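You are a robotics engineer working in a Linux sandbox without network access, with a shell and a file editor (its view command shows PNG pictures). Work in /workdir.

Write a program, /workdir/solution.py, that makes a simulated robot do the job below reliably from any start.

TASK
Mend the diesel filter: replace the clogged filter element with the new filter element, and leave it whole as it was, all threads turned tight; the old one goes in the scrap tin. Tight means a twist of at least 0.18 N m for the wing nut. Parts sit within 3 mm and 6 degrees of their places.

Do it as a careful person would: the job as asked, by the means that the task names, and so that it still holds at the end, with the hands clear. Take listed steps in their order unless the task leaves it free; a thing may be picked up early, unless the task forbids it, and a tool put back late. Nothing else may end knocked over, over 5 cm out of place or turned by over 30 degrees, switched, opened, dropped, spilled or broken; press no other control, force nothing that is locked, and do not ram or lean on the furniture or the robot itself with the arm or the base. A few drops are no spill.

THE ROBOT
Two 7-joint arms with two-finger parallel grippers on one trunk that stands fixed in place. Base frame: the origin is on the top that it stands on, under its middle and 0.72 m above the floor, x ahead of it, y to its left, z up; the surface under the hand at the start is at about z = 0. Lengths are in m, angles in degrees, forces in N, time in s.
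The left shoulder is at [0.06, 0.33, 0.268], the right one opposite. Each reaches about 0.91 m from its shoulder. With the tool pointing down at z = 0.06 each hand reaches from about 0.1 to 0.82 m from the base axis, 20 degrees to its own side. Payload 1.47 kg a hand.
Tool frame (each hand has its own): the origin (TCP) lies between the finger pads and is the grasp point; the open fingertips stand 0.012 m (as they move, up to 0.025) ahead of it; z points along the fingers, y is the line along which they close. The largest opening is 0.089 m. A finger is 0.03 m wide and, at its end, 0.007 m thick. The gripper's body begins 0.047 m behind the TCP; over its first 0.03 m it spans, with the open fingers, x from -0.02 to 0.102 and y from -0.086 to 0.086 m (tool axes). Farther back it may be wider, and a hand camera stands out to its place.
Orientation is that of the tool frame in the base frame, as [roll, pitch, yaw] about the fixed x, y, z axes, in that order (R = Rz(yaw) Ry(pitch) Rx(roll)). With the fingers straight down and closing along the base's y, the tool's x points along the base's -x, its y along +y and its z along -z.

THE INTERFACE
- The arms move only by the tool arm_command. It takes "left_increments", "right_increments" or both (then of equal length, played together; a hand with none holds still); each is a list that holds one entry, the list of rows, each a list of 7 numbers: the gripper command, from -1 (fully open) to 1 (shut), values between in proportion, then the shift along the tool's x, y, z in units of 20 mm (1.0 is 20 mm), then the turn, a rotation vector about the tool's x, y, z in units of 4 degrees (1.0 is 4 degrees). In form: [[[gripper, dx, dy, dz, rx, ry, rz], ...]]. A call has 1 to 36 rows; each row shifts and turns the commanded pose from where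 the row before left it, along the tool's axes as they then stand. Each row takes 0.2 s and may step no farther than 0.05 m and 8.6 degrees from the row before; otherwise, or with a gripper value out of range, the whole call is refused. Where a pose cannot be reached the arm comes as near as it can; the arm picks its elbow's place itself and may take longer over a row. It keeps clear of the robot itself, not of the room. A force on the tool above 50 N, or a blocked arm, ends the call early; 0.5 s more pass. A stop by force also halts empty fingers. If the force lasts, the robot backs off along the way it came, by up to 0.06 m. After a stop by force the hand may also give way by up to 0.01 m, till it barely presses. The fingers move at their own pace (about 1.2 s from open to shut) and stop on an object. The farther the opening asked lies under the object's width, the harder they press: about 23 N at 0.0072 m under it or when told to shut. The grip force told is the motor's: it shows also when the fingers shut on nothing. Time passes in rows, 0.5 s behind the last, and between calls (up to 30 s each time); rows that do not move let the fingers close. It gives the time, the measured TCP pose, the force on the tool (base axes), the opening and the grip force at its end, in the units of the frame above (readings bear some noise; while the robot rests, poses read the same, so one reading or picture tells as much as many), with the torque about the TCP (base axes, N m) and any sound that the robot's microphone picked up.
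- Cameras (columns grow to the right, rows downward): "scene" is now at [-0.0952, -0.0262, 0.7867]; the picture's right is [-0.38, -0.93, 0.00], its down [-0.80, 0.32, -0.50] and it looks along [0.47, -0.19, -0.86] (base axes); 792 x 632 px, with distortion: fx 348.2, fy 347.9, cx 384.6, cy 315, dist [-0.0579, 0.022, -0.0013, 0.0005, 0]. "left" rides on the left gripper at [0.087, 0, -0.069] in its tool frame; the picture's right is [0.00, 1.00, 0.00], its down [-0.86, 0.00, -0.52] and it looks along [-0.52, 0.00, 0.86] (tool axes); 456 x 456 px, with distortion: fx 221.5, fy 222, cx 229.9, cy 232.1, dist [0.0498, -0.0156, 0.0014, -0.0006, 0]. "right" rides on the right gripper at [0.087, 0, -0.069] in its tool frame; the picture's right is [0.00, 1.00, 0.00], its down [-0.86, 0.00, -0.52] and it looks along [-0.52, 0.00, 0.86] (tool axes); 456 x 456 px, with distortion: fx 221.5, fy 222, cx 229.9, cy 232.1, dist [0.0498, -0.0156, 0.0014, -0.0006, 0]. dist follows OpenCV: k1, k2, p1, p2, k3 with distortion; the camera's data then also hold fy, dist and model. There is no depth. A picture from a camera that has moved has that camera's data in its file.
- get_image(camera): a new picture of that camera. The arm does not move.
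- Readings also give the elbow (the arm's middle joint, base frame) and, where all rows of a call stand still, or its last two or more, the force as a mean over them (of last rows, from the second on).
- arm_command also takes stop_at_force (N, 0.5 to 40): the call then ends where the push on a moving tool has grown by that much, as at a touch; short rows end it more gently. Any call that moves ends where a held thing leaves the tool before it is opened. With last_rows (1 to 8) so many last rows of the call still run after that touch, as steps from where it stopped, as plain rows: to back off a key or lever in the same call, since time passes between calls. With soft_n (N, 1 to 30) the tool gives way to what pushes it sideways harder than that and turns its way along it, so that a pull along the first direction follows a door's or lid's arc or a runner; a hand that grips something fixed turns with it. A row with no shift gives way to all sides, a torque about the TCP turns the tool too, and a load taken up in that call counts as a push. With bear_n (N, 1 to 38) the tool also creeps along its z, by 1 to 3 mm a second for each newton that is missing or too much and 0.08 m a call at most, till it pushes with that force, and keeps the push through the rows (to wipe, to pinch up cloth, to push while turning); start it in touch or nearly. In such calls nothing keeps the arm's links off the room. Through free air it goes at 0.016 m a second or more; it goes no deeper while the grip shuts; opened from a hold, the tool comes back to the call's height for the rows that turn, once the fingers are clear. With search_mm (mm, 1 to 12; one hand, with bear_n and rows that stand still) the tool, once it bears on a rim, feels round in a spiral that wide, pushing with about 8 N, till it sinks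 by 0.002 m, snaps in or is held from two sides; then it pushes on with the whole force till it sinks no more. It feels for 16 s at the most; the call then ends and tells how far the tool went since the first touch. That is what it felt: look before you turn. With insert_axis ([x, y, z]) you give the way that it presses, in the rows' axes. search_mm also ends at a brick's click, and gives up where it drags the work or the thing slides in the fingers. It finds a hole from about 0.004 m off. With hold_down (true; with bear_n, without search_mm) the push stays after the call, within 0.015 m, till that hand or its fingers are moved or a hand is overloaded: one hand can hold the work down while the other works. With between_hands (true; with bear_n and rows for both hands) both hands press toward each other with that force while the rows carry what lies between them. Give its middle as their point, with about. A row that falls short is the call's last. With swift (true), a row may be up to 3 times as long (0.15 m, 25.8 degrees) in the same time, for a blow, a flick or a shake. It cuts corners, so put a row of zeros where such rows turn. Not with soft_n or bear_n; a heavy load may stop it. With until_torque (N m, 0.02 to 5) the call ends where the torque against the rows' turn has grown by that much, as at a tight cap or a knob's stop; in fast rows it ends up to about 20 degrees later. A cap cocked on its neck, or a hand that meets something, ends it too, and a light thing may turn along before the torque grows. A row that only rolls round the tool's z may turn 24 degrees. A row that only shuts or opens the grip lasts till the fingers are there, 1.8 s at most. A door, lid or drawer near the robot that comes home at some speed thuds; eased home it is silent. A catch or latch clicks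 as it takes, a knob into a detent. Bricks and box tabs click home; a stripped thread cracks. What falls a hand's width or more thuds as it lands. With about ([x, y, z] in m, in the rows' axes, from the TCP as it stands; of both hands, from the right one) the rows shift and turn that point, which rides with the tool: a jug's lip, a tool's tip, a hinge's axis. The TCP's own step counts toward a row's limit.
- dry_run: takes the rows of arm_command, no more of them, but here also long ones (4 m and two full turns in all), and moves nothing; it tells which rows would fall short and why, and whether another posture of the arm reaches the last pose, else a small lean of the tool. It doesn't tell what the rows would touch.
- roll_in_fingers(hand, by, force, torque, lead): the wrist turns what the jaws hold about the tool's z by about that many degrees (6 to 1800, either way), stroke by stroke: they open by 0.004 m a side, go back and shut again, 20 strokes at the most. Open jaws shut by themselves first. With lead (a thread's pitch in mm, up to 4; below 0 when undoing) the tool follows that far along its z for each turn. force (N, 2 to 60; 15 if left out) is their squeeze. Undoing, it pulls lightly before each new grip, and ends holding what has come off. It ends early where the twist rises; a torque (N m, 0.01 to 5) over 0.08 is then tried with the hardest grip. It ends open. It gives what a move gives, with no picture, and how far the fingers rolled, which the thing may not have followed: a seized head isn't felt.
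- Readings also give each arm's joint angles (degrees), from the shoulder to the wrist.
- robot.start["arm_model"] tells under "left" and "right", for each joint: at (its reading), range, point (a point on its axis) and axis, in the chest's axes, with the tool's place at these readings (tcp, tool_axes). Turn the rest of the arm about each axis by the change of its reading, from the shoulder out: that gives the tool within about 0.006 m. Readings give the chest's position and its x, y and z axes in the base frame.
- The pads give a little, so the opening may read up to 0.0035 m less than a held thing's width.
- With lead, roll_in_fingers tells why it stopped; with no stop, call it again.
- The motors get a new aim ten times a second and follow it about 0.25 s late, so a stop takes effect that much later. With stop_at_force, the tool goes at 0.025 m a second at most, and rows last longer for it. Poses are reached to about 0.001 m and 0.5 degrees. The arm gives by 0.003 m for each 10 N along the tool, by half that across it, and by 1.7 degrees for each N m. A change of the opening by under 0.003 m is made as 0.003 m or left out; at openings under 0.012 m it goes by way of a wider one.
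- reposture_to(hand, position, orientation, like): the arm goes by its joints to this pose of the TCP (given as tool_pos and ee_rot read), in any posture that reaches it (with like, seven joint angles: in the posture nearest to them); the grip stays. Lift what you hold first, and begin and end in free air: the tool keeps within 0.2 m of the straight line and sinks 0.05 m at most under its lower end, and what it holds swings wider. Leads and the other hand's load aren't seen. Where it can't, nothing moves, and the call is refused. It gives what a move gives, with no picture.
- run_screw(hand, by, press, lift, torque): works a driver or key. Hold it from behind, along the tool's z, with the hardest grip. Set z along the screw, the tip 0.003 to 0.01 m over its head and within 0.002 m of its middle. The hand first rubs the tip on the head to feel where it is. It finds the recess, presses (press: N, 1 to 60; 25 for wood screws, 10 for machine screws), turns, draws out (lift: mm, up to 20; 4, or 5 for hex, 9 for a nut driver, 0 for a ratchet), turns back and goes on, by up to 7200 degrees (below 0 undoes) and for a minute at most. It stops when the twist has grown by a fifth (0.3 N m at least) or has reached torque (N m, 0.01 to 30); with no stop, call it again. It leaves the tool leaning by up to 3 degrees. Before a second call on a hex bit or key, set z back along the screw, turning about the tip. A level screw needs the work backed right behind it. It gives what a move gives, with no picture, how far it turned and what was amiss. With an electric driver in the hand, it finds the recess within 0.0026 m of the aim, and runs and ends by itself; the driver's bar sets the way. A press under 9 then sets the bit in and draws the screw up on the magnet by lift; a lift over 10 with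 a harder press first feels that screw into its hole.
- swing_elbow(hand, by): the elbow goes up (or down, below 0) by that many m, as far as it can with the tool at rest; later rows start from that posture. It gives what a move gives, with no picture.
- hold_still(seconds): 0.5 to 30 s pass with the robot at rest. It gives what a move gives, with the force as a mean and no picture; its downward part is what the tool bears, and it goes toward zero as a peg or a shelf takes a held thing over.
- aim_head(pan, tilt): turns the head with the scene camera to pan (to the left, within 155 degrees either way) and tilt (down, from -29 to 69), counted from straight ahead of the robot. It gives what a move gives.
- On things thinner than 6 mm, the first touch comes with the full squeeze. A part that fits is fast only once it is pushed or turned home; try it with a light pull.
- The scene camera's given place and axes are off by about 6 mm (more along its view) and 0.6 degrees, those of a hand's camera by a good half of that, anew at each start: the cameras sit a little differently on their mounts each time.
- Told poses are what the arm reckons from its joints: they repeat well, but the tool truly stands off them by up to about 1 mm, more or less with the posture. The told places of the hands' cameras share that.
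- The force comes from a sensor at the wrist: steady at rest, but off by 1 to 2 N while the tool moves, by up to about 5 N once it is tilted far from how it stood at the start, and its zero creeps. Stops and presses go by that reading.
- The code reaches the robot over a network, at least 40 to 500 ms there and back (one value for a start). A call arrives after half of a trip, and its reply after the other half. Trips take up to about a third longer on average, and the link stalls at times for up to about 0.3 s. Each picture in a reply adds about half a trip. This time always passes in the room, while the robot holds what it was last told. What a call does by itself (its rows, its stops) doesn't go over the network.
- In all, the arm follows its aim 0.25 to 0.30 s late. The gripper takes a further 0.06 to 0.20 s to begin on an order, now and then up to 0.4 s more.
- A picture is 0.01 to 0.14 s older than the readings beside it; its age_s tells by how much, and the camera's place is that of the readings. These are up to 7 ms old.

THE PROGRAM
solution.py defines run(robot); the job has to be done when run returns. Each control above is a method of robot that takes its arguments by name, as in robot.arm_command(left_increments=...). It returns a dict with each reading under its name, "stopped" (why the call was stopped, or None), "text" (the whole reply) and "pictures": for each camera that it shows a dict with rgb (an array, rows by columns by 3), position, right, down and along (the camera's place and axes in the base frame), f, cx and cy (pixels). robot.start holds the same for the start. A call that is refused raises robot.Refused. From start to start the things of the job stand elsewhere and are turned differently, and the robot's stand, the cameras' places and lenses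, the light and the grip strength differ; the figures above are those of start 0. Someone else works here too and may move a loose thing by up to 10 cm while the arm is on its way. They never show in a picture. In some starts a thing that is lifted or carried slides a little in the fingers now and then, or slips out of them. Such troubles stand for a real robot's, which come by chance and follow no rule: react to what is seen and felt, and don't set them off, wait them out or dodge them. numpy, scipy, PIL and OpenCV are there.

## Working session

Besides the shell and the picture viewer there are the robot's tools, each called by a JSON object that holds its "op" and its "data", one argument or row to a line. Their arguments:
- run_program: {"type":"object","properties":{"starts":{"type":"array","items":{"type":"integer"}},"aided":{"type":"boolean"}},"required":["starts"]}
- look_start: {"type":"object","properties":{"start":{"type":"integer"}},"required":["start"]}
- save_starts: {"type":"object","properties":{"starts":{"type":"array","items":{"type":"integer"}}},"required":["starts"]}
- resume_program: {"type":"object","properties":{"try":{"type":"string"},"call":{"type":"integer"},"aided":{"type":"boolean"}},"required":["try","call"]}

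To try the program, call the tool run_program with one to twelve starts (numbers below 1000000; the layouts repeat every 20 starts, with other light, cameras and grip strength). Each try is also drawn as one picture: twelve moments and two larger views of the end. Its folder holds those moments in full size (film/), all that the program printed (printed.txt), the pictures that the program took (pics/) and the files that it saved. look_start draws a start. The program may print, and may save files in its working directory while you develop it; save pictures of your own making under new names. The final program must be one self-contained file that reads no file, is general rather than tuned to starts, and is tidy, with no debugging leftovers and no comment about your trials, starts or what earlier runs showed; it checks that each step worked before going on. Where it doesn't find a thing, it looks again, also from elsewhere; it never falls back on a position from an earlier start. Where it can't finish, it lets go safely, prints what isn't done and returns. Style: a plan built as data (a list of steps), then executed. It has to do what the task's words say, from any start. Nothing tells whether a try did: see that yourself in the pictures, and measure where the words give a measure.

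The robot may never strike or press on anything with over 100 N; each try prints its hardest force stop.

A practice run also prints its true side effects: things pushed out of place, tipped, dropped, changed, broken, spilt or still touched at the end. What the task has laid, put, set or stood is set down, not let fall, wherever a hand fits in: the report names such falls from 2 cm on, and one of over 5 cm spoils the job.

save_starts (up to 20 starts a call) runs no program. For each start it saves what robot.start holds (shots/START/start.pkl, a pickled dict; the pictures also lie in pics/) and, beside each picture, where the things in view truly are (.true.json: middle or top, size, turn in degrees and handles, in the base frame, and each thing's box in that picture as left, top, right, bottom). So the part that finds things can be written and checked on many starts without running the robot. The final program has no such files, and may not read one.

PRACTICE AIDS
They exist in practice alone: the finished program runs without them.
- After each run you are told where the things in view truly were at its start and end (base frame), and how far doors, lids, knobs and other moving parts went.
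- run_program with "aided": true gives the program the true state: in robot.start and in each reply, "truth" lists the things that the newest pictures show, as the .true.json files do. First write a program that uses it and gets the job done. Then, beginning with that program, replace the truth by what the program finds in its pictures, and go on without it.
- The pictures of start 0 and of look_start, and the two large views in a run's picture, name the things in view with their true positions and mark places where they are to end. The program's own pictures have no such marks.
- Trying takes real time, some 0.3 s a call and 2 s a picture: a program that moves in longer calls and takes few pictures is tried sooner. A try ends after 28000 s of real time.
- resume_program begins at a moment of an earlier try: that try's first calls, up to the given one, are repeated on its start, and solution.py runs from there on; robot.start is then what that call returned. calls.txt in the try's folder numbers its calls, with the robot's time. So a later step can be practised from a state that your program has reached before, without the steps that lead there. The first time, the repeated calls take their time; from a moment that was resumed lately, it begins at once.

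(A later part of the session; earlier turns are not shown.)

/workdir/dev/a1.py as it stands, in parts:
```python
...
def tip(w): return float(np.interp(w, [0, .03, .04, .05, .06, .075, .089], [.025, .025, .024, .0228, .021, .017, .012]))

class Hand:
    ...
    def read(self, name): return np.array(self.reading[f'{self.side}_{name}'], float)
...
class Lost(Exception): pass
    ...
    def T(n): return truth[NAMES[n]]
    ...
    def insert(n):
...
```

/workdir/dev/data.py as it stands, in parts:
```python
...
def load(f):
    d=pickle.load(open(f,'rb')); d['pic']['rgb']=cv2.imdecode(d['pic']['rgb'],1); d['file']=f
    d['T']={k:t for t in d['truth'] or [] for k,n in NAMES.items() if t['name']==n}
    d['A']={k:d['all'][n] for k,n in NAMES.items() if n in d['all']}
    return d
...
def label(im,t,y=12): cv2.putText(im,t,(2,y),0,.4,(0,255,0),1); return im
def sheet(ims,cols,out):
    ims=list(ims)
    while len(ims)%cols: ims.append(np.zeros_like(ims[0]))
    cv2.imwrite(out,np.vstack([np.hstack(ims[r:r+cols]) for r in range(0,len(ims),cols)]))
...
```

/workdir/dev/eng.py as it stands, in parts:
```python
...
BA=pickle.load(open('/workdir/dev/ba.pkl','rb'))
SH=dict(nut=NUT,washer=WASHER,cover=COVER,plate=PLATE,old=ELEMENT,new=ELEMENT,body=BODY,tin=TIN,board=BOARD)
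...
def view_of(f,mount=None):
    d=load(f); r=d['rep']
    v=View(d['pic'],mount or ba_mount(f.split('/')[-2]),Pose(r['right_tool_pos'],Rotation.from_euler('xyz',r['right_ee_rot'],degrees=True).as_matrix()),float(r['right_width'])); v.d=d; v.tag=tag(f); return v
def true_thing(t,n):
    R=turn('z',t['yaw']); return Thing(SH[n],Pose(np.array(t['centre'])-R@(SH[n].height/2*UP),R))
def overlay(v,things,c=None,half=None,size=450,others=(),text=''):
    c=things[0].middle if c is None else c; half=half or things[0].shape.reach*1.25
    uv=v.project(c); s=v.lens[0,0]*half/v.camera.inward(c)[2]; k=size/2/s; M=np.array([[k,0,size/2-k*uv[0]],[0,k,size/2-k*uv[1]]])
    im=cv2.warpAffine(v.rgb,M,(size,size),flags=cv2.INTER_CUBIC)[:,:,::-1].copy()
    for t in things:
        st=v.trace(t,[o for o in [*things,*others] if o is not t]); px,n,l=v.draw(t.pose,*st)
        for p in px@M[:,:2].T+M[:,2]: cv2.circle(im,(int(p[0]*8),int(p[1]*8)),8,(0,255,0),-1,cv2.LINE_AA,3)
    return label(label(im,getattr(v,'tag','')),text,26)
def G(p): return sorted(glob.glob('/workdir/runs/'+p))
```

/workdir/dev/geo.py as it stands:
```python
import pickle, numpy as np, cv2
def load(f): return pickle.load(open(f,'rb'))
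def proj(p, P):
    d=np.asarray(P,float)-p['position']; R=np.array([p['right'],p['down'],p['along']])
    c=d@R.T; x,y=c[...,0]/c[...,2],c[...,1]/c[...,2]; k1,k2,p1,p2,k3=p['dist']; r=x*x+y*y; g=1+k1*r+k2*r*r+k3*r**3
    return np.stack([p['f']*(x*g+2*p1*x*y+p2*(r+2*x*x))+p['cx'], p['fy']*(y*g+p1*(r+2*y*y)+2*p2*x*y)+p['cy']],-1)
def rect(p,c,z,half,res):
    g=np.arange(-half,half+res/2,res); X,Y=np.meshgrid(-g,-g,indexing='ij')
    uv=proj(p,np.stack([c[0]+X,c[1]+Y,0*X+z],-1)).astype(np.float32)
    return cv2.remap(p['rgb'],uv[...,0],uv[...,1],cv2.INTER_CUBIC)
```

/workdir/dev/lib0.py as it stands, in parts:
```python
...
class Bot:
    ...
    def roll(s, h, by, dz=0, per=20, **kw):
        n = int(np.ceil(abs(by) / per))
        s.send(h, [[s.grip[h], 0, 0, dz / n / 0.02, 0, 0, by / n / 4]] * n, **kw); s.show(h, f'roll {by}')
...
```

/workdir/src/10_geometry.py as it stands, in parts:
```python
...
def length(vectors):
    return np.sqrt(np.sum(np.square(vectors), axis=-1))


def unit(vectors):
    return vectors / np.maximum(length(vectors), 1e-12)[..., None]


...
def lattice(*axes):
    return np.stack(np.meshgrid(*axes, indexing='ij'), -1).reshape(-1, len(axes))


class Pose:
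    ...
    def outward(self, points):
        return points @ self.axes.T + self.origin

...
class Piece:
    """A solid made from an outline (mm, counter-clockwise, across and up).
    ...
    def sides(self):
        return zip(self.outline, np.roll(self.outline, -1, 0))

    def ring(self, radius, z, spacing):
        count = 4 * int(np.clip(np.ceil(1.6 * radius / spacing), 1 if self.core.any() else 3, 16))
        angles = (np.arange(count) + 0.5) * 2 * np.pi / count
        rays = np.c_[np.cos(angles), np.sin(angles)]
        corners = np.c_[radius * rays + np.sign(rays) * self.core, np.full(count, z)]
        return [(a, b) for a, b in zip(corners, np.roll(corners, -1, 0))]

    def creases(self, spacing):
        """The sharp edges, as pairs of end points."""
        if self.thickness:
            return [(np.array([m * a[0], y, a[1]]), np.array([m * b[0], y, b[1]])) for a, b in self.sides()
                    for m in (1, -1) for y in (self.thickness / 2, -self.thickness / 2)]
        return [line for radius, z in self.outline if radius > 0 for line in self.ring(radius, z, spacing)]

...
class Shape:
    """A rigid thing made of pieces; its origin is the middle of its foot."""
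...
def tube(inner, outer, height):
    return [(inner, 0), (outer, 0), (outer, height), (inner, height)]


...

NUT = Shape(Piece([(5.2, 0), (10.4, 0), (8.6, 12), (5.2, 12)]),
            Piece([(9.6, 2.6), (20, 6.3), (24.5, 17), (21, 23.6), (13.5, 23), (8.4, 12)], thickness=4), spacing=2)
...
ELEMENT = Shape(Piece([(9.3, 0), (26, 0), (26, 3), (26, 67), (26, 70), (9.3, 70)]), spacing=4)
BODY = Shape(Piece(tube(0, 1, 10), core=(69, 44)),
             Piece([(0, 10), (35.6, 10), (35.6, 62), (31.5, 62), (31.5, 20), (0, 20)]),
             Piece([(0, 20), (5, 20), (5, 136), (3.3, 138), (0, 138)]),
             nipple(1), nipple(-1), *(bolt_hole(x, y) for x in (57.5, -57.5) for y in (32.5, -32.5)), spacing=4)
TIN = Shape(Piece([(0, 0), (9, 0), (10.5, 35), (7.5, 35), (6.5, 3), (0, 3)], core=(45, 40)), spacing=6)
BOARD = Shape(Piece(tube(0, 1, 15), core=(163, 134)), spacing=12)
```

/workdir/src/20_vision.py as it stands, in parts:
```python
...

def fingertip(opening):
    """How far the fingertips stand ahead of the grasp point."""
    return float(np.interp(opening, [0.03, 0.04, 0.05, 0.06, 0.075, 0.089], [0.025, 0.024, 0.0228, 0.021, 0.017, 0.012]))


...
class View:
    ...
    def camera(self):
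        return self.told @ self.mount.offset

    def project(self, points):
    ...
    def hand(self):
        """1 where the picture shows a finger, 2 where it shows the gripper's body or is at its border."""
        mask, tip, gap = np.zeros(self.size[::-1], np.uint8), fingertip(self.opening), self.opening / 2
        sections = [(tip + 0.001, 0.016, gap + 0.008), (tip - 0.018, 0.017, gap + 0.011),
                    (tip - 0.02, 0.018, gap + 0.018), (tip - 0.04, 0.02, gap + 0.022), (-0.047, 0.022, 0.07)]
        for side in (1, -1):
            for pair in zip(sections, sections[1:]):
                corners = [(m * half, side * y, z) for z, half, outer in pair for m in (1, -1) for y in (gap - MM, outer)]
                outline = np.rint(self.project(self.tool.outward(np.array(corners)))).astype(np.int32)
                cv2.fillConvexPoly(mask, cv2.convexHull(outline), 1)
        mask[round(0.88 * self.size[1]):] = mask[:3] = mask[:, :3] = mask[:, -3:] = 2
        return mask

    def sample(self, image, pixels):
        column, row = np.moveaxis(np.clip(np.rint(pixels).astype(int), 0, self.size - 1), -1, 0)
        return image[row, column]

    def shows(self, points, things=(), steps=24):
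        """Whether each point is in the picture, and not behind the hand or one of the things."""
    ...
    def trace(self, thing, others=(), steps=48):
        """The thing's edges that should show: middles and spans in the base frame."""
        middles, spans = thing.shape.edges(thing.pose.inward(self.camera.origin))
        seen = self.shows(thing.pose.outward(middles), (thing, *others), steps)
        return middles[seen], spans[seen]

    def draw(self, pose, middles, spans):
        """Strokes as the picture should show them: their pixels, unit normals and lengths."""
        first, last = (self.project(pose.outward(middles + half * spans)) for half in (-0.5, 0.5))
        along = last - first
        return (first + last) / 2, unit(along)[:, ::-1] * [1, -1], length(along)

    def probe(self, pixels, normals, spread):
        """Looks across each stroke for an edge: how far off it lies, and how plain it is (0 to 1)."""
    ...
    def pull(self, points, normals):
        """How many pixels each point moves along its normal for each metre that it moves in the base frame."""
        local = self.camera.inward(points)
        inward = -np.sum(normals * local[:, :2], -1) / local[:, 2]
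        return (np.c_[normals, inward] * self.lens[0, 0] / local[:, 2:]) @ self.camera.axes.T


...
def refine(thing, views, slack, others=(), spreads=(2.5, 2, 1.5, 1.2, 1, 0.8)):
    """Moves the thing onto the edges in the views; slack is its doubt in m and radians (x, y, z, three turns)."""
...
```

View /tmp/m.png

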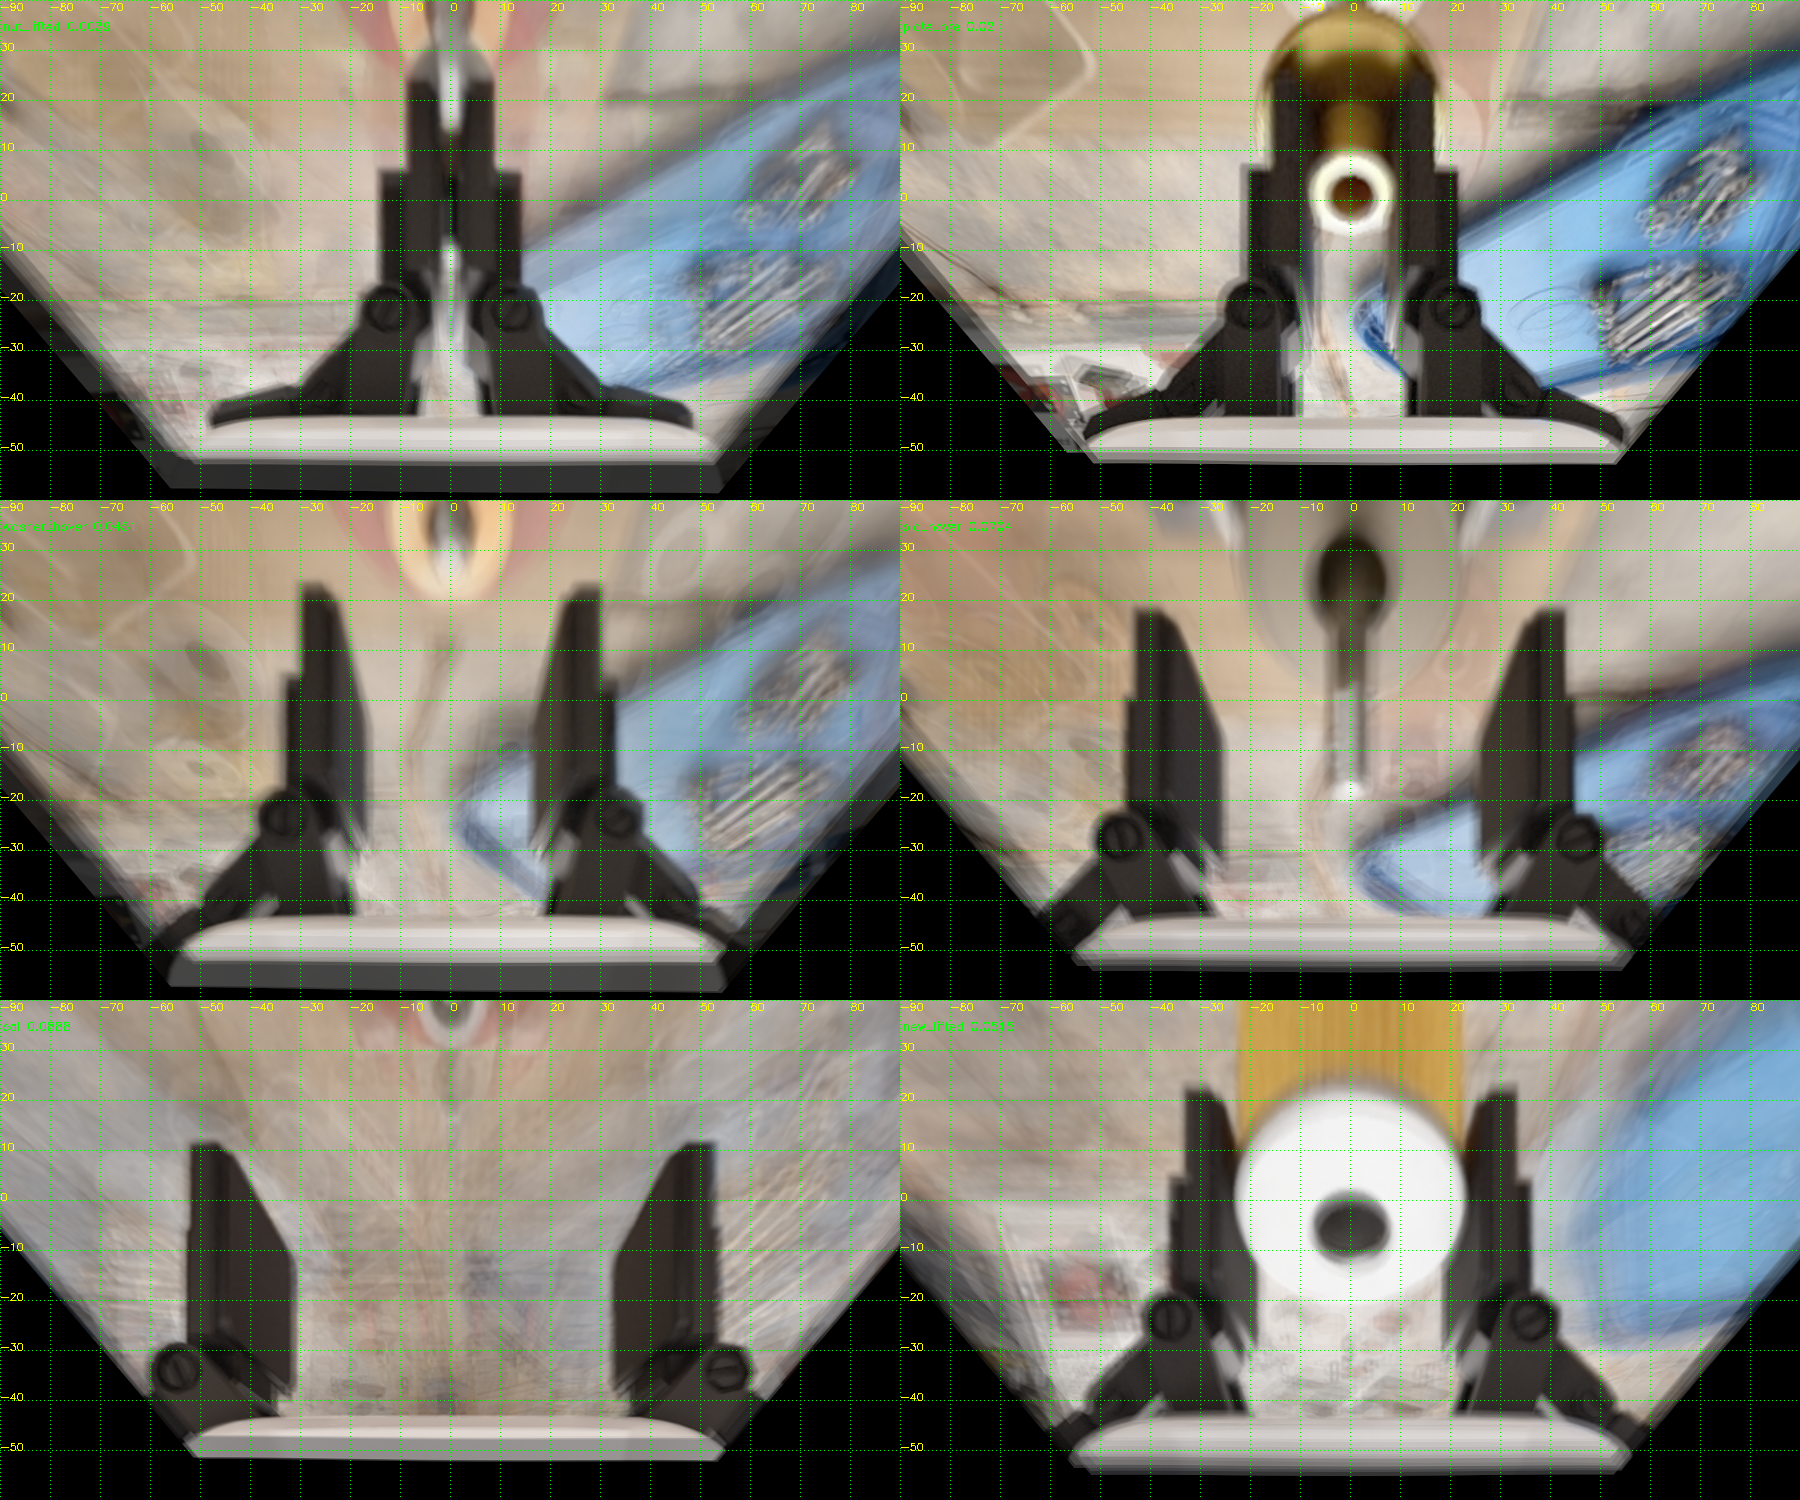

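```bash
cd /workdir; python3 - <<'E'
s=open('src/20_vision.py').read()
a=s.index("        mask, tip, gap = np.zeros"); b=s.index("        mask[round(0.88")
s=s[:a]+'''        mask, tip, gap = np.zeros(self.size[::-1], np.uint8), fingertip(self.opening), self.opening / 2
        for side in (1, -1):
            for pair in zip(FINGER, FINGER[1:]):
                corners = [(x, side * y, tip - back + 0.5 * MM) for back, thickness in pair
                           for x in (-0.015, 0.015) for y in (gap - 0.5 * MM, gap + thickness + MM)]
                outline = np.rint(self.project(self.tool.outward(np.array(corners)))).astype(np.int32)
                cv2.fillConvexPoly(mask, cv2.convexHull(outline), 1)
'''+s[b:].replace('0.88','0.84')
s=s.replace('''def fingertip(opening):''','''FINGER = np.array([(0, 7), (18, 7), (19, 13), (41, 13), (43, 18), (49, 20), (62, 32), (68, 48)]) * MM
"""A finger's thickness (second column) by the distance behind its tip."""


def fingertip(opening):''')
open('src/20_vision.py','w').write(s)
E
cat > /tmp/v8.py <<'E'
exec(open('/workdir/dev/eng.py').read())
ims=[]
UPR=np.array([.004,.004,.0005,.01,.01,.2])
for p,n in [('25/083*','nut'),('25/082*','nut'),('25/075*','washer'),('25/059*','plate'),('25/067*','cover'),('25/066*','cover'),('25/051*','new'),('25/040*','tin'),('38/*nut_hover*','nut'),('38/*plate_high*','plate'),('25/008*','nut'),('25/005*','cover'),('25/039*','body'),('25/055*','body'),('25/005*','body'),('25/003*','board')]:
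    v=view_of(G('012_start'+p)[-1]); t=true_thing(v.d['A'][n],n); t0=time.time()
    oth=[true_thing(v.d['A'][k],k) for k in v.d['A'] if k!=n and k in SH]
    r=refine(t,[v],UPR if n!='tin' else np.array([.005]*3+[.2]*3),oth)
    ims.append(overlay(v,[r],others=oth,half=.23 if n=='board' else None,text=f'{np.round((r.pose.origin-t.pose.origin)*1e3,1)} {time.time()-t0:.2f}s'))
sheet(ims,4,'/tmp/m.png')
E
time python3 /tmp/v8.py
```

```text
real	0m3.183s
user	0m3.278s
sys	0m0.187s
```

View /tmp/m.png

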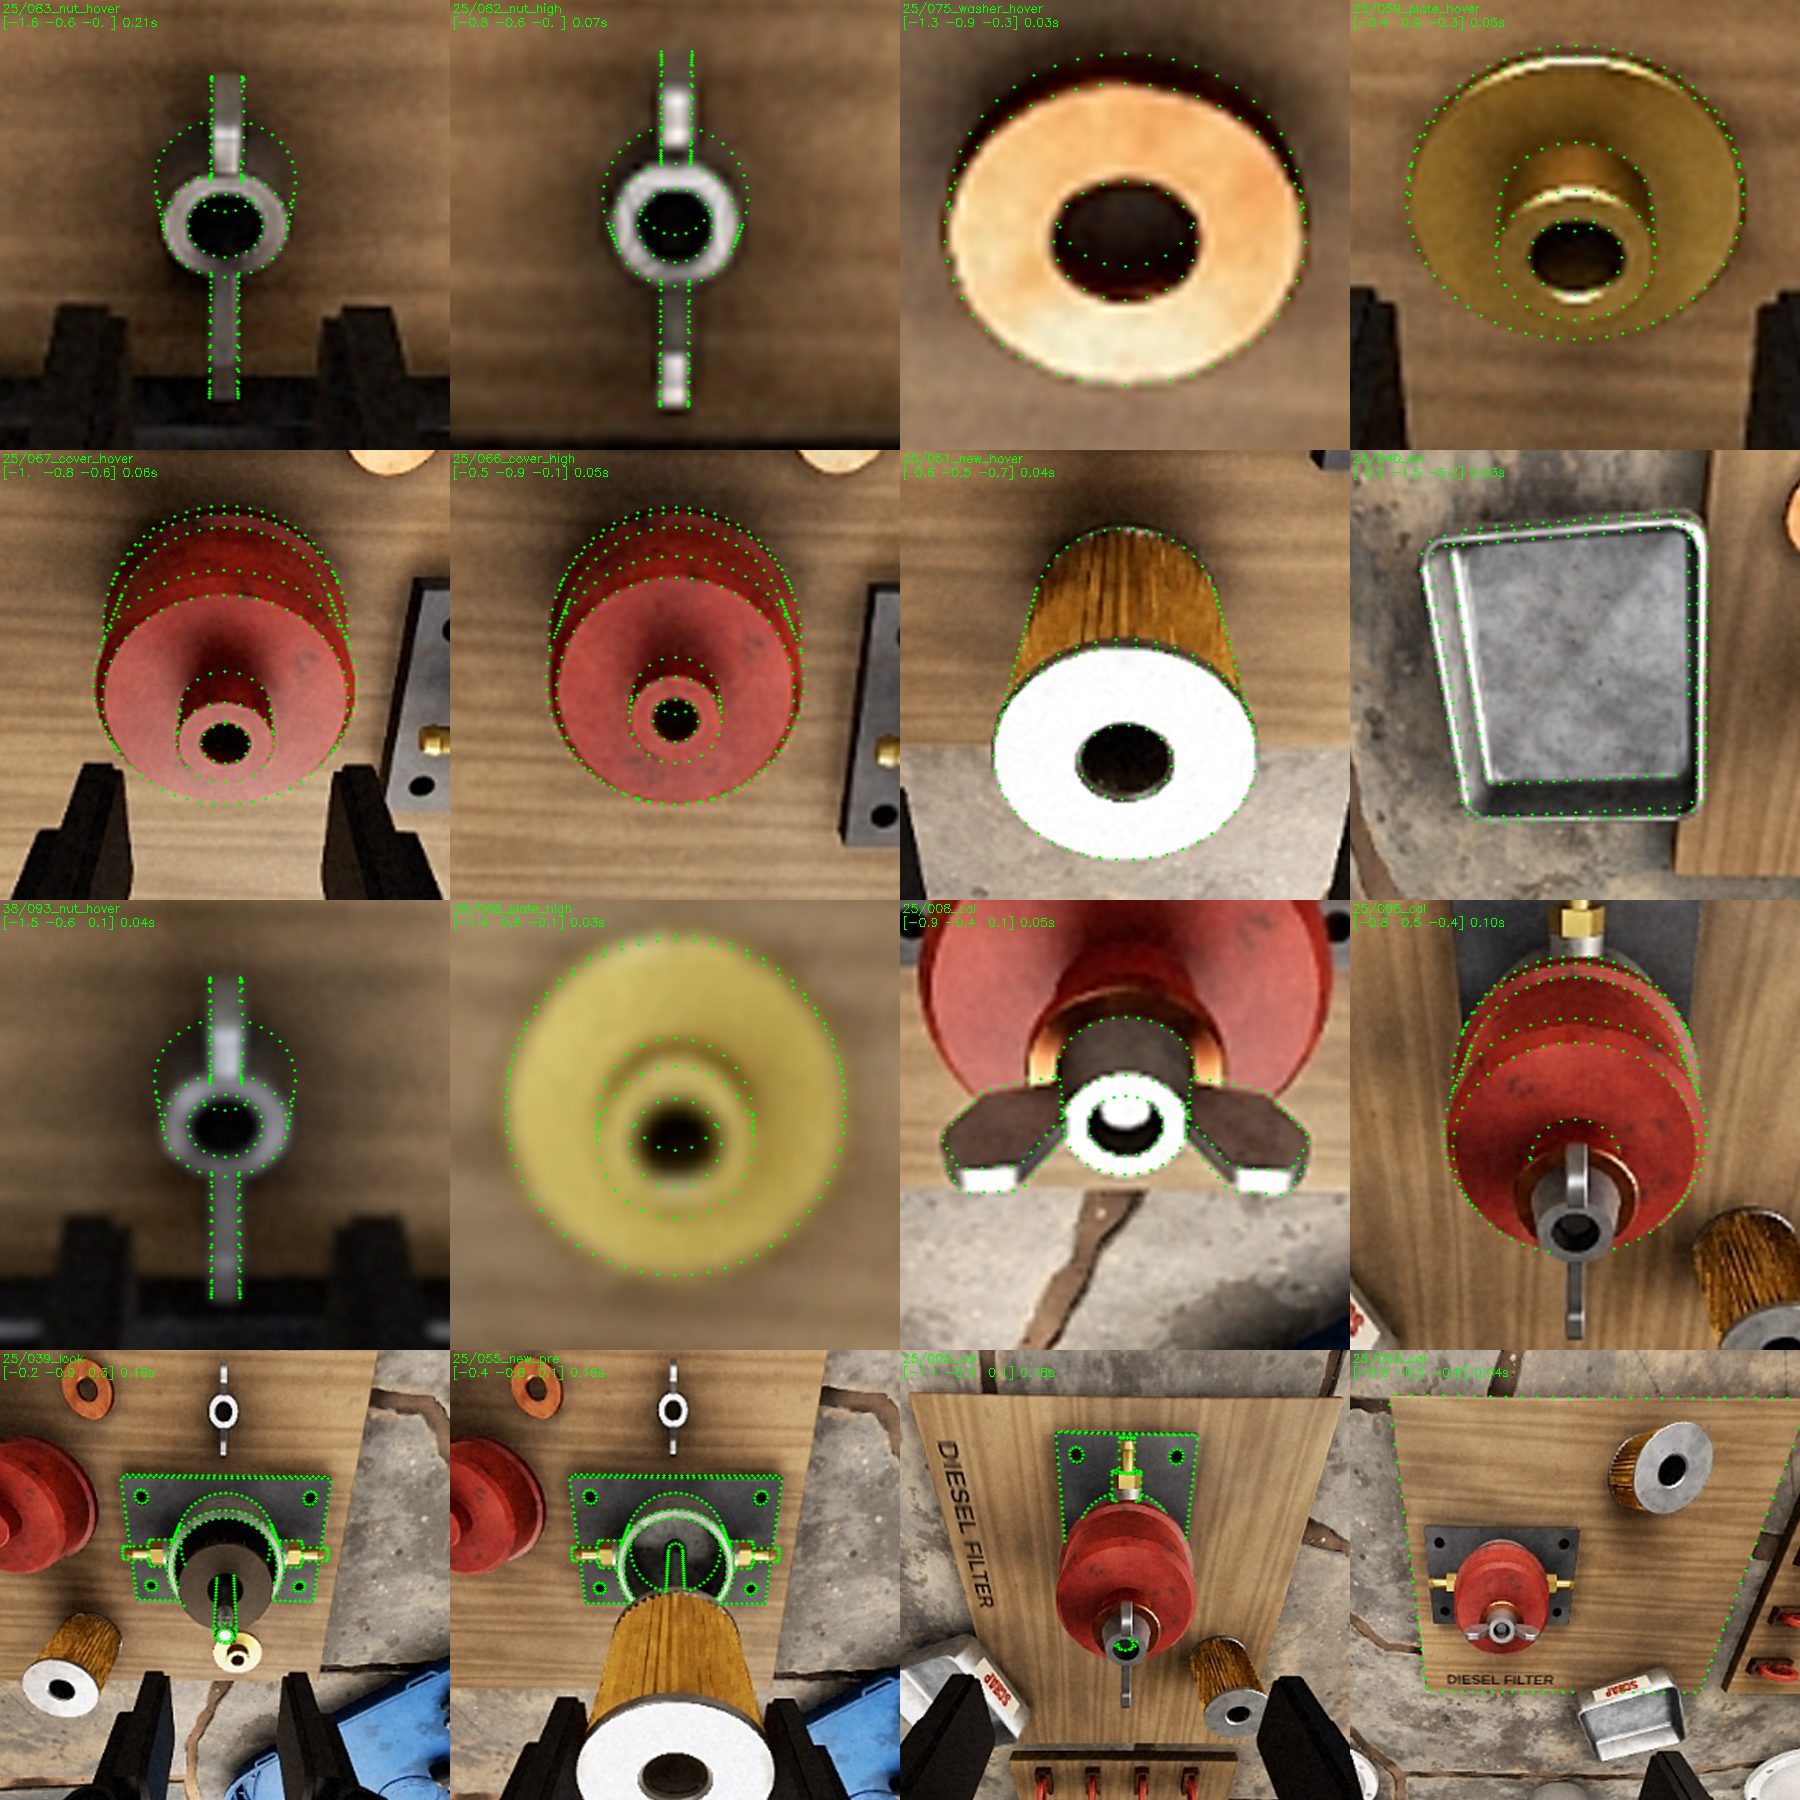

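```bash
cd /workdir; cat > /tmp/v9.py <<'E'
exec(open('/workdir/dev/eng.py').read())
for run in list(BA)[:10]:
    A=[];b=[];rot=[];tr=[];tm=[]
    for f in G(run+'/*.pk'):
        d=pickle.load(open(f,'rb')); p=d['pic']; r=d['rep']
        if p['f']>300: continue
        R=Rotation.from_euler('xyz',r['right_ee_rot'],degrees=True).as_matrix(); Rc=np.array([p['right'],p['down'],p['along']]).T
        Rm=np.array([[0,1,0],[-.8558,0,-.5173],[-.5173,0,.8558]]).T
        rot.append(Rotation.from_matrix(R@Rm@Rc.T).as_rotvec(degrees=True)); tm.append(r['time_s'])
        A.append(np.c_[Rc@Rm.T,np.eye(3)]); b.append(np.array(p['position'])-r['right_tool_pos'])
    A=np.array(A);b=np.array(b); x=np.linalg.lstsq(A.reshape(-1,6),b.ravel(),rcond=1e-3)[0]
    res=(b-A[:,:,:3]@[.0867,0,-.0707])*1e3; n=len(res)
    print(run,np.round(x*1e3,2),'res',np.round(res.mean(0),2),np.round(res.std(0),2),'halves',np.round(res[:n//2].mean(0)-res[n//2:].mean(0),2),'rot',np.round(np.mean(rot,0),2),np.round(np.std(rot,0),2))
print(np.round(res[:24],1).T)
E
time python3 /tmp/v9.py
```

```text
010_start1 [ 86.71   0.14 -69.47   0.1   -0.8    1.28] res [ 0.12 -0.73  0.07] [0.34 0.24 0.21] halves [ 0.   -0.03 -0.  ] rot [ 0.08 -0.   -0.08] [0.05 0.05 0.05]
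010_start2 [ 86.65   0.06 -53.35   0.48   0.09  17.22] res [ 0.52  0.13 -0.13] [0.17 0.19 0.17] halves [-0.01 -0.09 -0.02] rot [-0.01 -0.02 -0.05] [0.03 0.04 0.04]
012_start23 [ 86.71   0.1  -69.51   0.29   0.33   0.81] res [ 0.31  0.37 -0.34] [0.3  0.21 0.31] halves [-0.08  0.03 -0.21] rot [-0.05 -0.07 -0.02] [0.04 0.04 0.04]
012_start25 [ 86.72   0.08 -70.22  -0.42   0.11   0.32] res [-0.43  0.17 -0.16] [0.2  0.19 0.26] halves [-0.04 -0.06 -0.07] rot [ 0.05  0.04 -0.05] [0.03 0.04 0.03]
012_start30 [ 86.71  -0.03 -69.75   0.27   0.7    1.02] res [0.26 0.68 0.07] [0.23 0.22 0.29] halves [ 0.  -0.  -0.1] rot [-0.09  0.    0.02] [0.04 0.05 0.04]
012_start36 [ 86.69  -0.01 -69.45  -0.34  -0.4    1.  ] res [-0.32 -0.4  -0.21] [0.38 0.24 0.28] halves [-0.06  0.04 -0.2 ] rot [-0.05 -0.03 -0.  ] [0.05 0.04 0.04]
012_start38 [ 86.65   0.02 -69.17  -0.53  -0.3    1.14] res [-0.5  -0.29 -0.38] [0.24 0.2  0.28] halves [-0.02 -0.04 -0.14] rot [-0.08 -0.11  0.  ] [0.03 0.04 0.04]
012_start41 [ 86.71   0.18 -71.27   0.7   -0.28  -0.42] res [ 0.74 -0.14  0.16] [0.18 0.25 0.38] halves [-0.03 -0.19 -0.3 ] rot [ 0.06 -0.   -0.08] [0.04 0.05 0.04]
013_start40 [ 86.68   0.13 -69.19  -0.26   0.36   1.25] res [-0.2   0.4  -0.23] [0.36 0.25 0.29] halves [-0.01 -0.08 -0.03] rot [-0.02  0.08 -0.07] [0.07 0.05 0.07]
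013_start42 [ 86.66  -0.01 -69.17  -0.73   0.03   1.6 ] res [-0.69  0.02  0.08] [0.33 0.23 0.35] halves [ 0.   -0.08 -0.08] rot [ 0.01 -0.08 -0.01] [0.05 0.05 0.07]
[[-0.7 -0.7 -0.6 -0.7 -0.6 -0.7 -0.9 -0.6 -0.8 -0.1 -0.5 -0.7 -0.9 -0.8 -0.2 -1.1 -0.7 -0.5 -0.8 -0.7 -0.5 -0.8 -0.9 -0.5]
 [-0.1  0.1  0.2  0.  -0.1 -0.4  0.2 -0.1 -0.2  0.4 -0.3  0.1  0.   0.1 -0.4  0.2 -0.3 -0.1 -0.   0.2  0.3  0.1 -0.5  0. ]
 [ 0.  -0.3  0.   0.4 -0.1  0.4  0.4  0.1  0.2 -0.6 -0.3 -0.2 -0.3  0.4 -0.1 -0.4  0.   0.3 -0.2 -0.3  0.2 -0.2 -0.9  0.3]]
real	0m3.595s
user	0m2.018s
sys	0m0.285s
```

```bash
cd /workdir; python3 - <<'E'
s=open('src/10_geometry.py').read()
s=s.replace('''        corners = np.c_[radius * rays + np.sign(rays) * self.core, np.full(count, z)]
        return [(a, b) for a, b in zip(corners, np.roll(corners, -1, 0))]''','''        corners = np.c_[radius / np.cos(np.pi / count) * rays + np.sign(rays) * self.core, np.full(count, z)]
        return list(zip(corners, np.roll(corners, -1, 0)))''')
s=s.replace('''            return [(np.array([m * a[0], y, a[1]]), np.array([m * b[0], y, b[1]])) for a, b in self.sides()
                    for m in (1, -1) for y in (self.thickness / 2, -self.thickness / 2)]''','''            half = self.thickness / 2
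            return [(np.array([m * a[0], y0, a[1]]), np.array([m * c[0], y1, c[1]])) for a, b in self.sides()
                    for m in (1, -1) for y0, c, y1 in ((half, b, half), (-half, b, -half), (half, a, -half))]''')
open('src/10_geometry.py','w').write(s)
E
cat > /tmp/v10.py <<'E'
exec(open('/workdir/dev/eng.py').read())
from collections import defaultdict
UPR=np.array([.004,.004,.001,.003,.003,.2])
for n,pats in dict(nut=['nut_hover','nut_high','cal'],washer=['washer_hover','washer_high','washer_around'],plate=['plate_hover','plate_high'],cover=['cover_hover','cover_high','cal'],new=['new_hover','new_high','new_around'],old=['old_hover','old_put'],body=['look','new_pre','old_over'],tin=['tin']).items():
    fs=[f for p in pats for f in G(f'01[023]*/*_{p}.pk')]; np.random.default_rng(0).shuffle(fs); R=defaultdict(list); E=[]
    for f in fs[:45]:
        v=view_of(f)
        if n not in v.d['T'] or v.d['T'][n]['tilt']>1: continue
        t=true_thing(v.d['A'][n],n); oth=[true_thing(v.d['A'][k],k) for k in v.d['A'] if k!=n and k in SH]
        r=refine(t,[v],UPR,oth); st=v.trace(r,oth); E.append((r.pose.origin-t.pose.origin)*1e3)
        if len(st[0])==0: continue
        px,nr,l=v.draw(r.pose,*st); off,pl=v.probe(px,nr,1.2); P=r.pose.outward(st[0]); g=v.pull(P,nr)@r.pose.axes
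        m=st[0]; core=np.array([45e-3,40e-3]) if n=='tin' else 0; q=np.maximum(abs(m[:,:2])-core,0)*np.sign(m[:,:2]); rad=unit(q)
        for i in range(len(m)):
            if abs(st[1][i][2])<1e-6: R[(round(length(q[i])*2e3)/2,round(m[i,2]*1e3,1))].append((off[i],pl[i],g[i,:2]@rad[i]*1e-3,g[i,2]*1e-3))
    print(n,len(E),'err',np.round(np.mean(E,0),2),np.round(np.std(E,0),2))
    for k,a in sorted(R.items()):
        a=np.array(a)
        if len(a)<(400 if n=='body' else 100): continue
        w=a[:,1]/(1+a[:,0]**2); A=a[:,2:]; x=np.linalg.solve(A.T@(A*w[:,None])+np.eye(2)*3,A.T@(a[:,0]*w))
        print('   ',k,len(a),'plain %.2f'%np.mean(a[:,1]*np.exp(-a[:,0]**2/2)),'dr,dz',np.round(x,2))
E
time python3 /tmp/v10.py
```

```text
nut 45 err [-0.07 -0.09  0.04] [0.76 0.62 0.17]
    (5.0, 12.0) 900 plain 0.85 dr,dz [-0.17 -0.04]
    (8.5, 12.0) 1399 plain 0.83 dr,dz [0.02 0.03]
    (10.5, 0.0) 893 plain 0.74 dr,dz [ 0.04 -0.07]
    (13.5, 23.0) 180 plain 0.39 dr,dz [0.23 0.22]
    (21.0, 23.6) 180 plain 0.48 dr,dz [ 0.02 -0.21]
    (24.5, 17.0) 158 plain 0.54 dr,dz [ 0.14 -0.65]
washer 45 err [ 0.24 -0.33 -0.88] [0.85 0.71 0.42]
    (6.0, 0.0) 201 plain 0.35 dr,dz [0.24 0.49]
    (6.0, 5.0) 774 plain 0.80 dr,dz [-0.03 -0.11]
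    (15.0, 0.0) 971 plain 0.65 dr,dz [-0.08  0.16]
    (15.0, 5.0) 2160 plain 0.86 dr,dz [-0.13 -0.1 ]
plate 42 err [ 0.28 -0.   -0.78] [0.97 0.64 0.37]
    (6.0, 14.0) 591 plain 0.82 dr,dz [-0.25 -0.07]
    (10.0, 3.0) 630 plain 0.78 dr,dz [0.02 0.13]
    (10.0, 14.0) 1098 plain 0.61 dr,dz [-0.05 -0.23]
    (22.0, 0.0) 766 plain 0.74 dr,dz [-0.21  1.17]
    (22.0, 3.0) 2387 plain 0.91 dr,dz [-0.05 -0.24]
cover 45 err [-0.11 -0.28 -0.56] [0.72 0.42 0.41]
    (12.0, 54.0) 409 plain 0.57 dr,dz [-0.06 -0.47]
    (32.5, 54.0) 2064 plain 0.68 dr,dz [-0.12  0.05]
    (36.0, 9.0) 1103 plain 0.51 dr,dz [0.35 0.52]
    (36.0, 47.0) 2122 plain 0.51 dr,dz [-0.39  0.59]
    (40.0, 0.0) 1111 plain 0.88 dr,dz [0.08 0.78]
    (40.0, 9.0) 1483 plain 0.63 dr,dz [ 0.15 -0.62]
new 43 err [ 0.07 -0.   -0.72] [0.8  0.43 0.41]
    (9.5, 70.0) 688 plain 0.77 dr,dz [0.13 0.15]
    (26.0, 0.0) 427 plain 0.62 dr,dz [-0.22 -0.06]
    (26.0, 3.0) 866 plain 0.69 dr,dz [-0.2  -0.77]
    (26.0, 67.0) 921 plain 0.78 dr,dz [-0.13 -0.58]
    (26.0, 70.0) 1892 plain 0.91 dr,dz [-0.04 -0.01]
old 22 err [ 0.11 -0.06 -0.49] [0.63 0.56 0.26]
    (9.5, 70.0) 254 plain 0.76 dr,dz [ 0.34 -0.08]
    (26.0, 0.0) 187 plain 0.66 dr,dz [-0.09  0.18]
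    (26.0, 3.0) 207 plain 0.54 dr,dz [ 0.13 -0.95]
    (26.0, 67.0) 435 plain 0.49 dr,dz [-0.01  0.35]
    (26.0, 70.0) 874 plain 0.76 dr,dz [-0.05 -0.04]
body 45 err [-0.04 -0.04  0.05] [0.62 0.58 0.43]
    (31.5, 62.0) 846 plain 0.90 dr,dz [-0.15 -0.47]
    (35.5, 10.0) 818 plain 0.66 dr,dz [0.19 0.7 ]
    (35.5, 62.0) 1062 plain 0.84 dr,dz [-0.05 -0.52]
    (66.0, 10.0) 404 plain 0.79 dr,dz [-0.23  1.07]
    (70.0, 10.0) 419 plain 0.64 dr,dz [-0.43  0.67]
tin 10 err [-0.02  0.21 -2.03] [0.67 0.77 0.49]
    (6.5, 3.0) 437 plain 0.63 dr,dz [-0.18 -0.36]
    (7.5, 35.0) 571 plain 0.75 dr,dz [-0.01 -0.94]
    (10.5, 35.0) 609 plain 0.83 dr,dz [-0.23 -0.13]
real	0m34.807s
user	0m32.538s
sys	0m1.278s
```

```bash
cd /workdir; python3 - <<'E'
s=open('src/10_geometry.py').read()
a=s.index("NUT = Shape"); b=s.index("BODY = Shape")
s=s[:a]+'''NUT = Shape(Piece([(5.1, 0), (10.4, 0), (8.6, 12), (5.1, 12)]),
            Piece([(9.6, 2.6), (20, 6.3), (24.5, 16.6), (21, 23.5), (13.6, 23.1), (8.4, 12)], thickness=4), spacing=2)
WASHER = Shape(Piece(tube(6, 14.9, 5)), spacing=2)
COVER = Shape(Piece([(37, 0), (40, 0), (40, 8.7), (36.1, 9), (35.8, 47.6), (32.3, 54), (12, 54), (12, 69), (6, 69),
                     (6, 50), (31, 50), (32.5, 46), (32.5, 6), (37, 6)]), spacing=4)
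PLATE = Shape(Piece([(5.7, 0), (21.8, 0), (22, 2.8), (10, 3), (9.8, 14), (5.7, 14)]), spacing=2.5)
ELEMENT = Shape(Piece([(9.4, 0), (25.9, 0), (25.9, 2.4), (25.9, 67.6), (25.9, 70), (9.4, 70)]), spacing=4)
'''+s[b:].replace('(35.6, 62), (31.5, 62), (31.5, 20)','(35.6, 61.7), (31.4, 61.7), (31.4, 20)').replace('(7.5, 35), (6.5, 3)','(7.5, 34.5), (6.4, 3)')
open('src/10_geometry.py','w').write(s)
E
cat > /tmp/v11.py <<'E'
exec(open('/workdir/dev/eng.py').read())
from collections import defaultdict
out=defaultdict(list)
rng=np.random.default_rng(0)
for run in BA:
    fs=G(run+'/*.pk'); ref=[]
    for k,f in enumerate(fs):
        if 'scene' in f or k>9 and rng.random()<.5: continue
        v=view_of(f)
        if v.size[0]!=456: continue
        A={k:true_thing(t,k) for k,t in v.d['A'].items()}; rgb=cv2.GaussianBlur(v.rgb,(0,0),.8)
        b=A['board']; P=b.pose.outward(np.c_[lattice(np.linspace(-.15,.15,16),np.linspace(-.12,.12,14)),np.full(224,.0151)]); s=v.shows(P,[A['body'],A['cover']])
        if s.sum()>40: ref.append(np.median(v.sample(rgb,v.project(P[s])),0))
        px=rng.integers(5,[450,250],(60,2)); out[run,'bg'].append(v.sample(rgb,px))
        for n in ['nut','washer','plate','cover','new','old','tin']:
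            if n not in v.d['T']: continue
            t=A[n]
            if v.d['T'][n]['tilt']>1 or length(t.middle-v.camera.origin)>.35: continue
            P=t.pose.outward(t.shape.skin); N=t.shape.normals@t.pose.axes.T; s=np.sum(N*unit(v.camera.origin-P),-1)>.35
            s[s]=v.shows(P[s],[A[k] for k in A if k in SH and k!='board'])
            if s.sum()>8: c=v.sample(rgb,v.project(P[s])); out[run,n].append(c[rng.permutation(len(c))[:25]])
    ref=np.array(ref); out[run,'ref']=[ref]; l=np.log(ref+8.)
    print(run,np.median(ref[:8],0),'sd rg,bg,I',np.round([np.std(l[:,0]-l[:,1]),np.std(l[:,2]-l[:,1]),np.std(l.mean(1))],3))
pickle.dump({k:np.vstack(a) for k,a in out.items()},open('/tmp/col.pkl','wb'))
E
time python3 /tmp/v11.py
cat > /tmp/v12.py <<'E'
import pickle,numpy as np,cv2,sys; sys.path.insert(0,'/workdir/dev')
from data import sheet,label
D=pickle.load(open('/tmp/col.pkl','rb')); runs=sorted({k[0] for k in D}); ims=[]
for n in ['bg','nut','washer','plate','cover','new','old','tin']:
    a=np.zeros((440,440,3),np.uint8)+60; b=a.copy()
    for r in runs:
        if (r,n) not in D: continue
        ref=np.median(D[r,'ref'][:8],0); g=np.array([150,115,75.])/ref; g/=g[1]; c=D[r,n]*g; l=np.log(c+15.); u=l[:,0]-l[:,1]; w=l[:,1]-l[:,2]; I=l.mean(1)
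        for x,y,i,k in zip(u,w,I,c.clip(0,255)):
            a[int(np.clip(330-y*200,0,439)),int(np.clip(110+x*200,0,439))]=k[::-1]
            b[int(np.clip((5.7-i)*140,0,439)),int(np.clip(110+(x+y)*150,0,439))]=k[::-1]
    for im in (a,b):
        for t in (0,.5,1): im[::5,int(110+t*(200 if im is a else 150))]=(0,255,0)
    for t in (0,.5,1): a[int(330-t*200),::5]=(0,255,0)
    for t in (3,4,5): b[int((5.7-t)*140),::5]=(0,255,0)
    ims+=[label(a,n+' x=rg y=gb'),label(b,n+' x=rb y=I(3,4,5)')]
sheet(ims,4,'/tmp/m.png')
E
python3 /tmp/v12.py
```

```text
010_start1 [146.5  104.75  67.5 ] sd rg,bg,I [0.008 0.013 0.059]
010_start2 [165.5  133.25 101.5 ] sd rg,bg,I [0.032 0.037 0.18 ]
012_start23 [171.5 141.5 107.5] sd rg,bg,I [0.032 0.059 0.083]
012_start25 [145.  111.5  76. ] sd rg,bg,I [0.025 0.038 0.085]
012_start30 [161.5 125.   86.5] sd rg,bg,I [0.028 0.029 0.101]
012_start36 [171.  128.5  89.5] sd rg,bg,I [0.022 0.03  0.084]
012_start38 [143.   118.25  87.5 ] sd rg,bg,I [0.023 0.042 0.079]
012_start41 [174.5 142.5 103. ] sd rg,bg,I [0.029 0.032 0.126]
013_start40 [148. 119.  84.] sd rg,bg,I [0.033 0.034 0.111]
013_start42 [176.5  147.   121.25] sd rg,bg,I [0.023 0.027 0.123]
013_start47 [166.75 131.    93.75] sd rg,bg,I [0.027 0.025 0.141]
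013_start48 [189.75 155.5  117.5 ] sd rg,bg,I [0.028 0.059 0.117]
013_start49 [177.  142.  100.5] sd rg,bg,I [0.023 0.037 0.087]
013_start51 [148.75 121.5   90.75] sd rg,bg,I [0.036 0.041 0.153]
013_start52 [168.5  141.5  107.25] sd rg,bg,I [0.022 0.02  0.104]
013_start53 [156.25 119.25  87.  ] sd rg,bg,I [0.029 0.032 0.103]
013_start54 [177.5 148.5 108. ] sd rg,bg,I [0.028 0.033 0.113]
013_start55 [179.5  143.25 107.25] sd rg,bg,I [0.028 0.021 0.131]
013_start57 [150.  122.5  91. ] sd rg,bg,I [0.027 0.029 0.153]
013_start59 [130.5  105.25  79.5 ] sd rg,bg,I [0.022 0.028 0.097]
real	0m37.716s
user	0m36.403s
sys	0m1.081s
```

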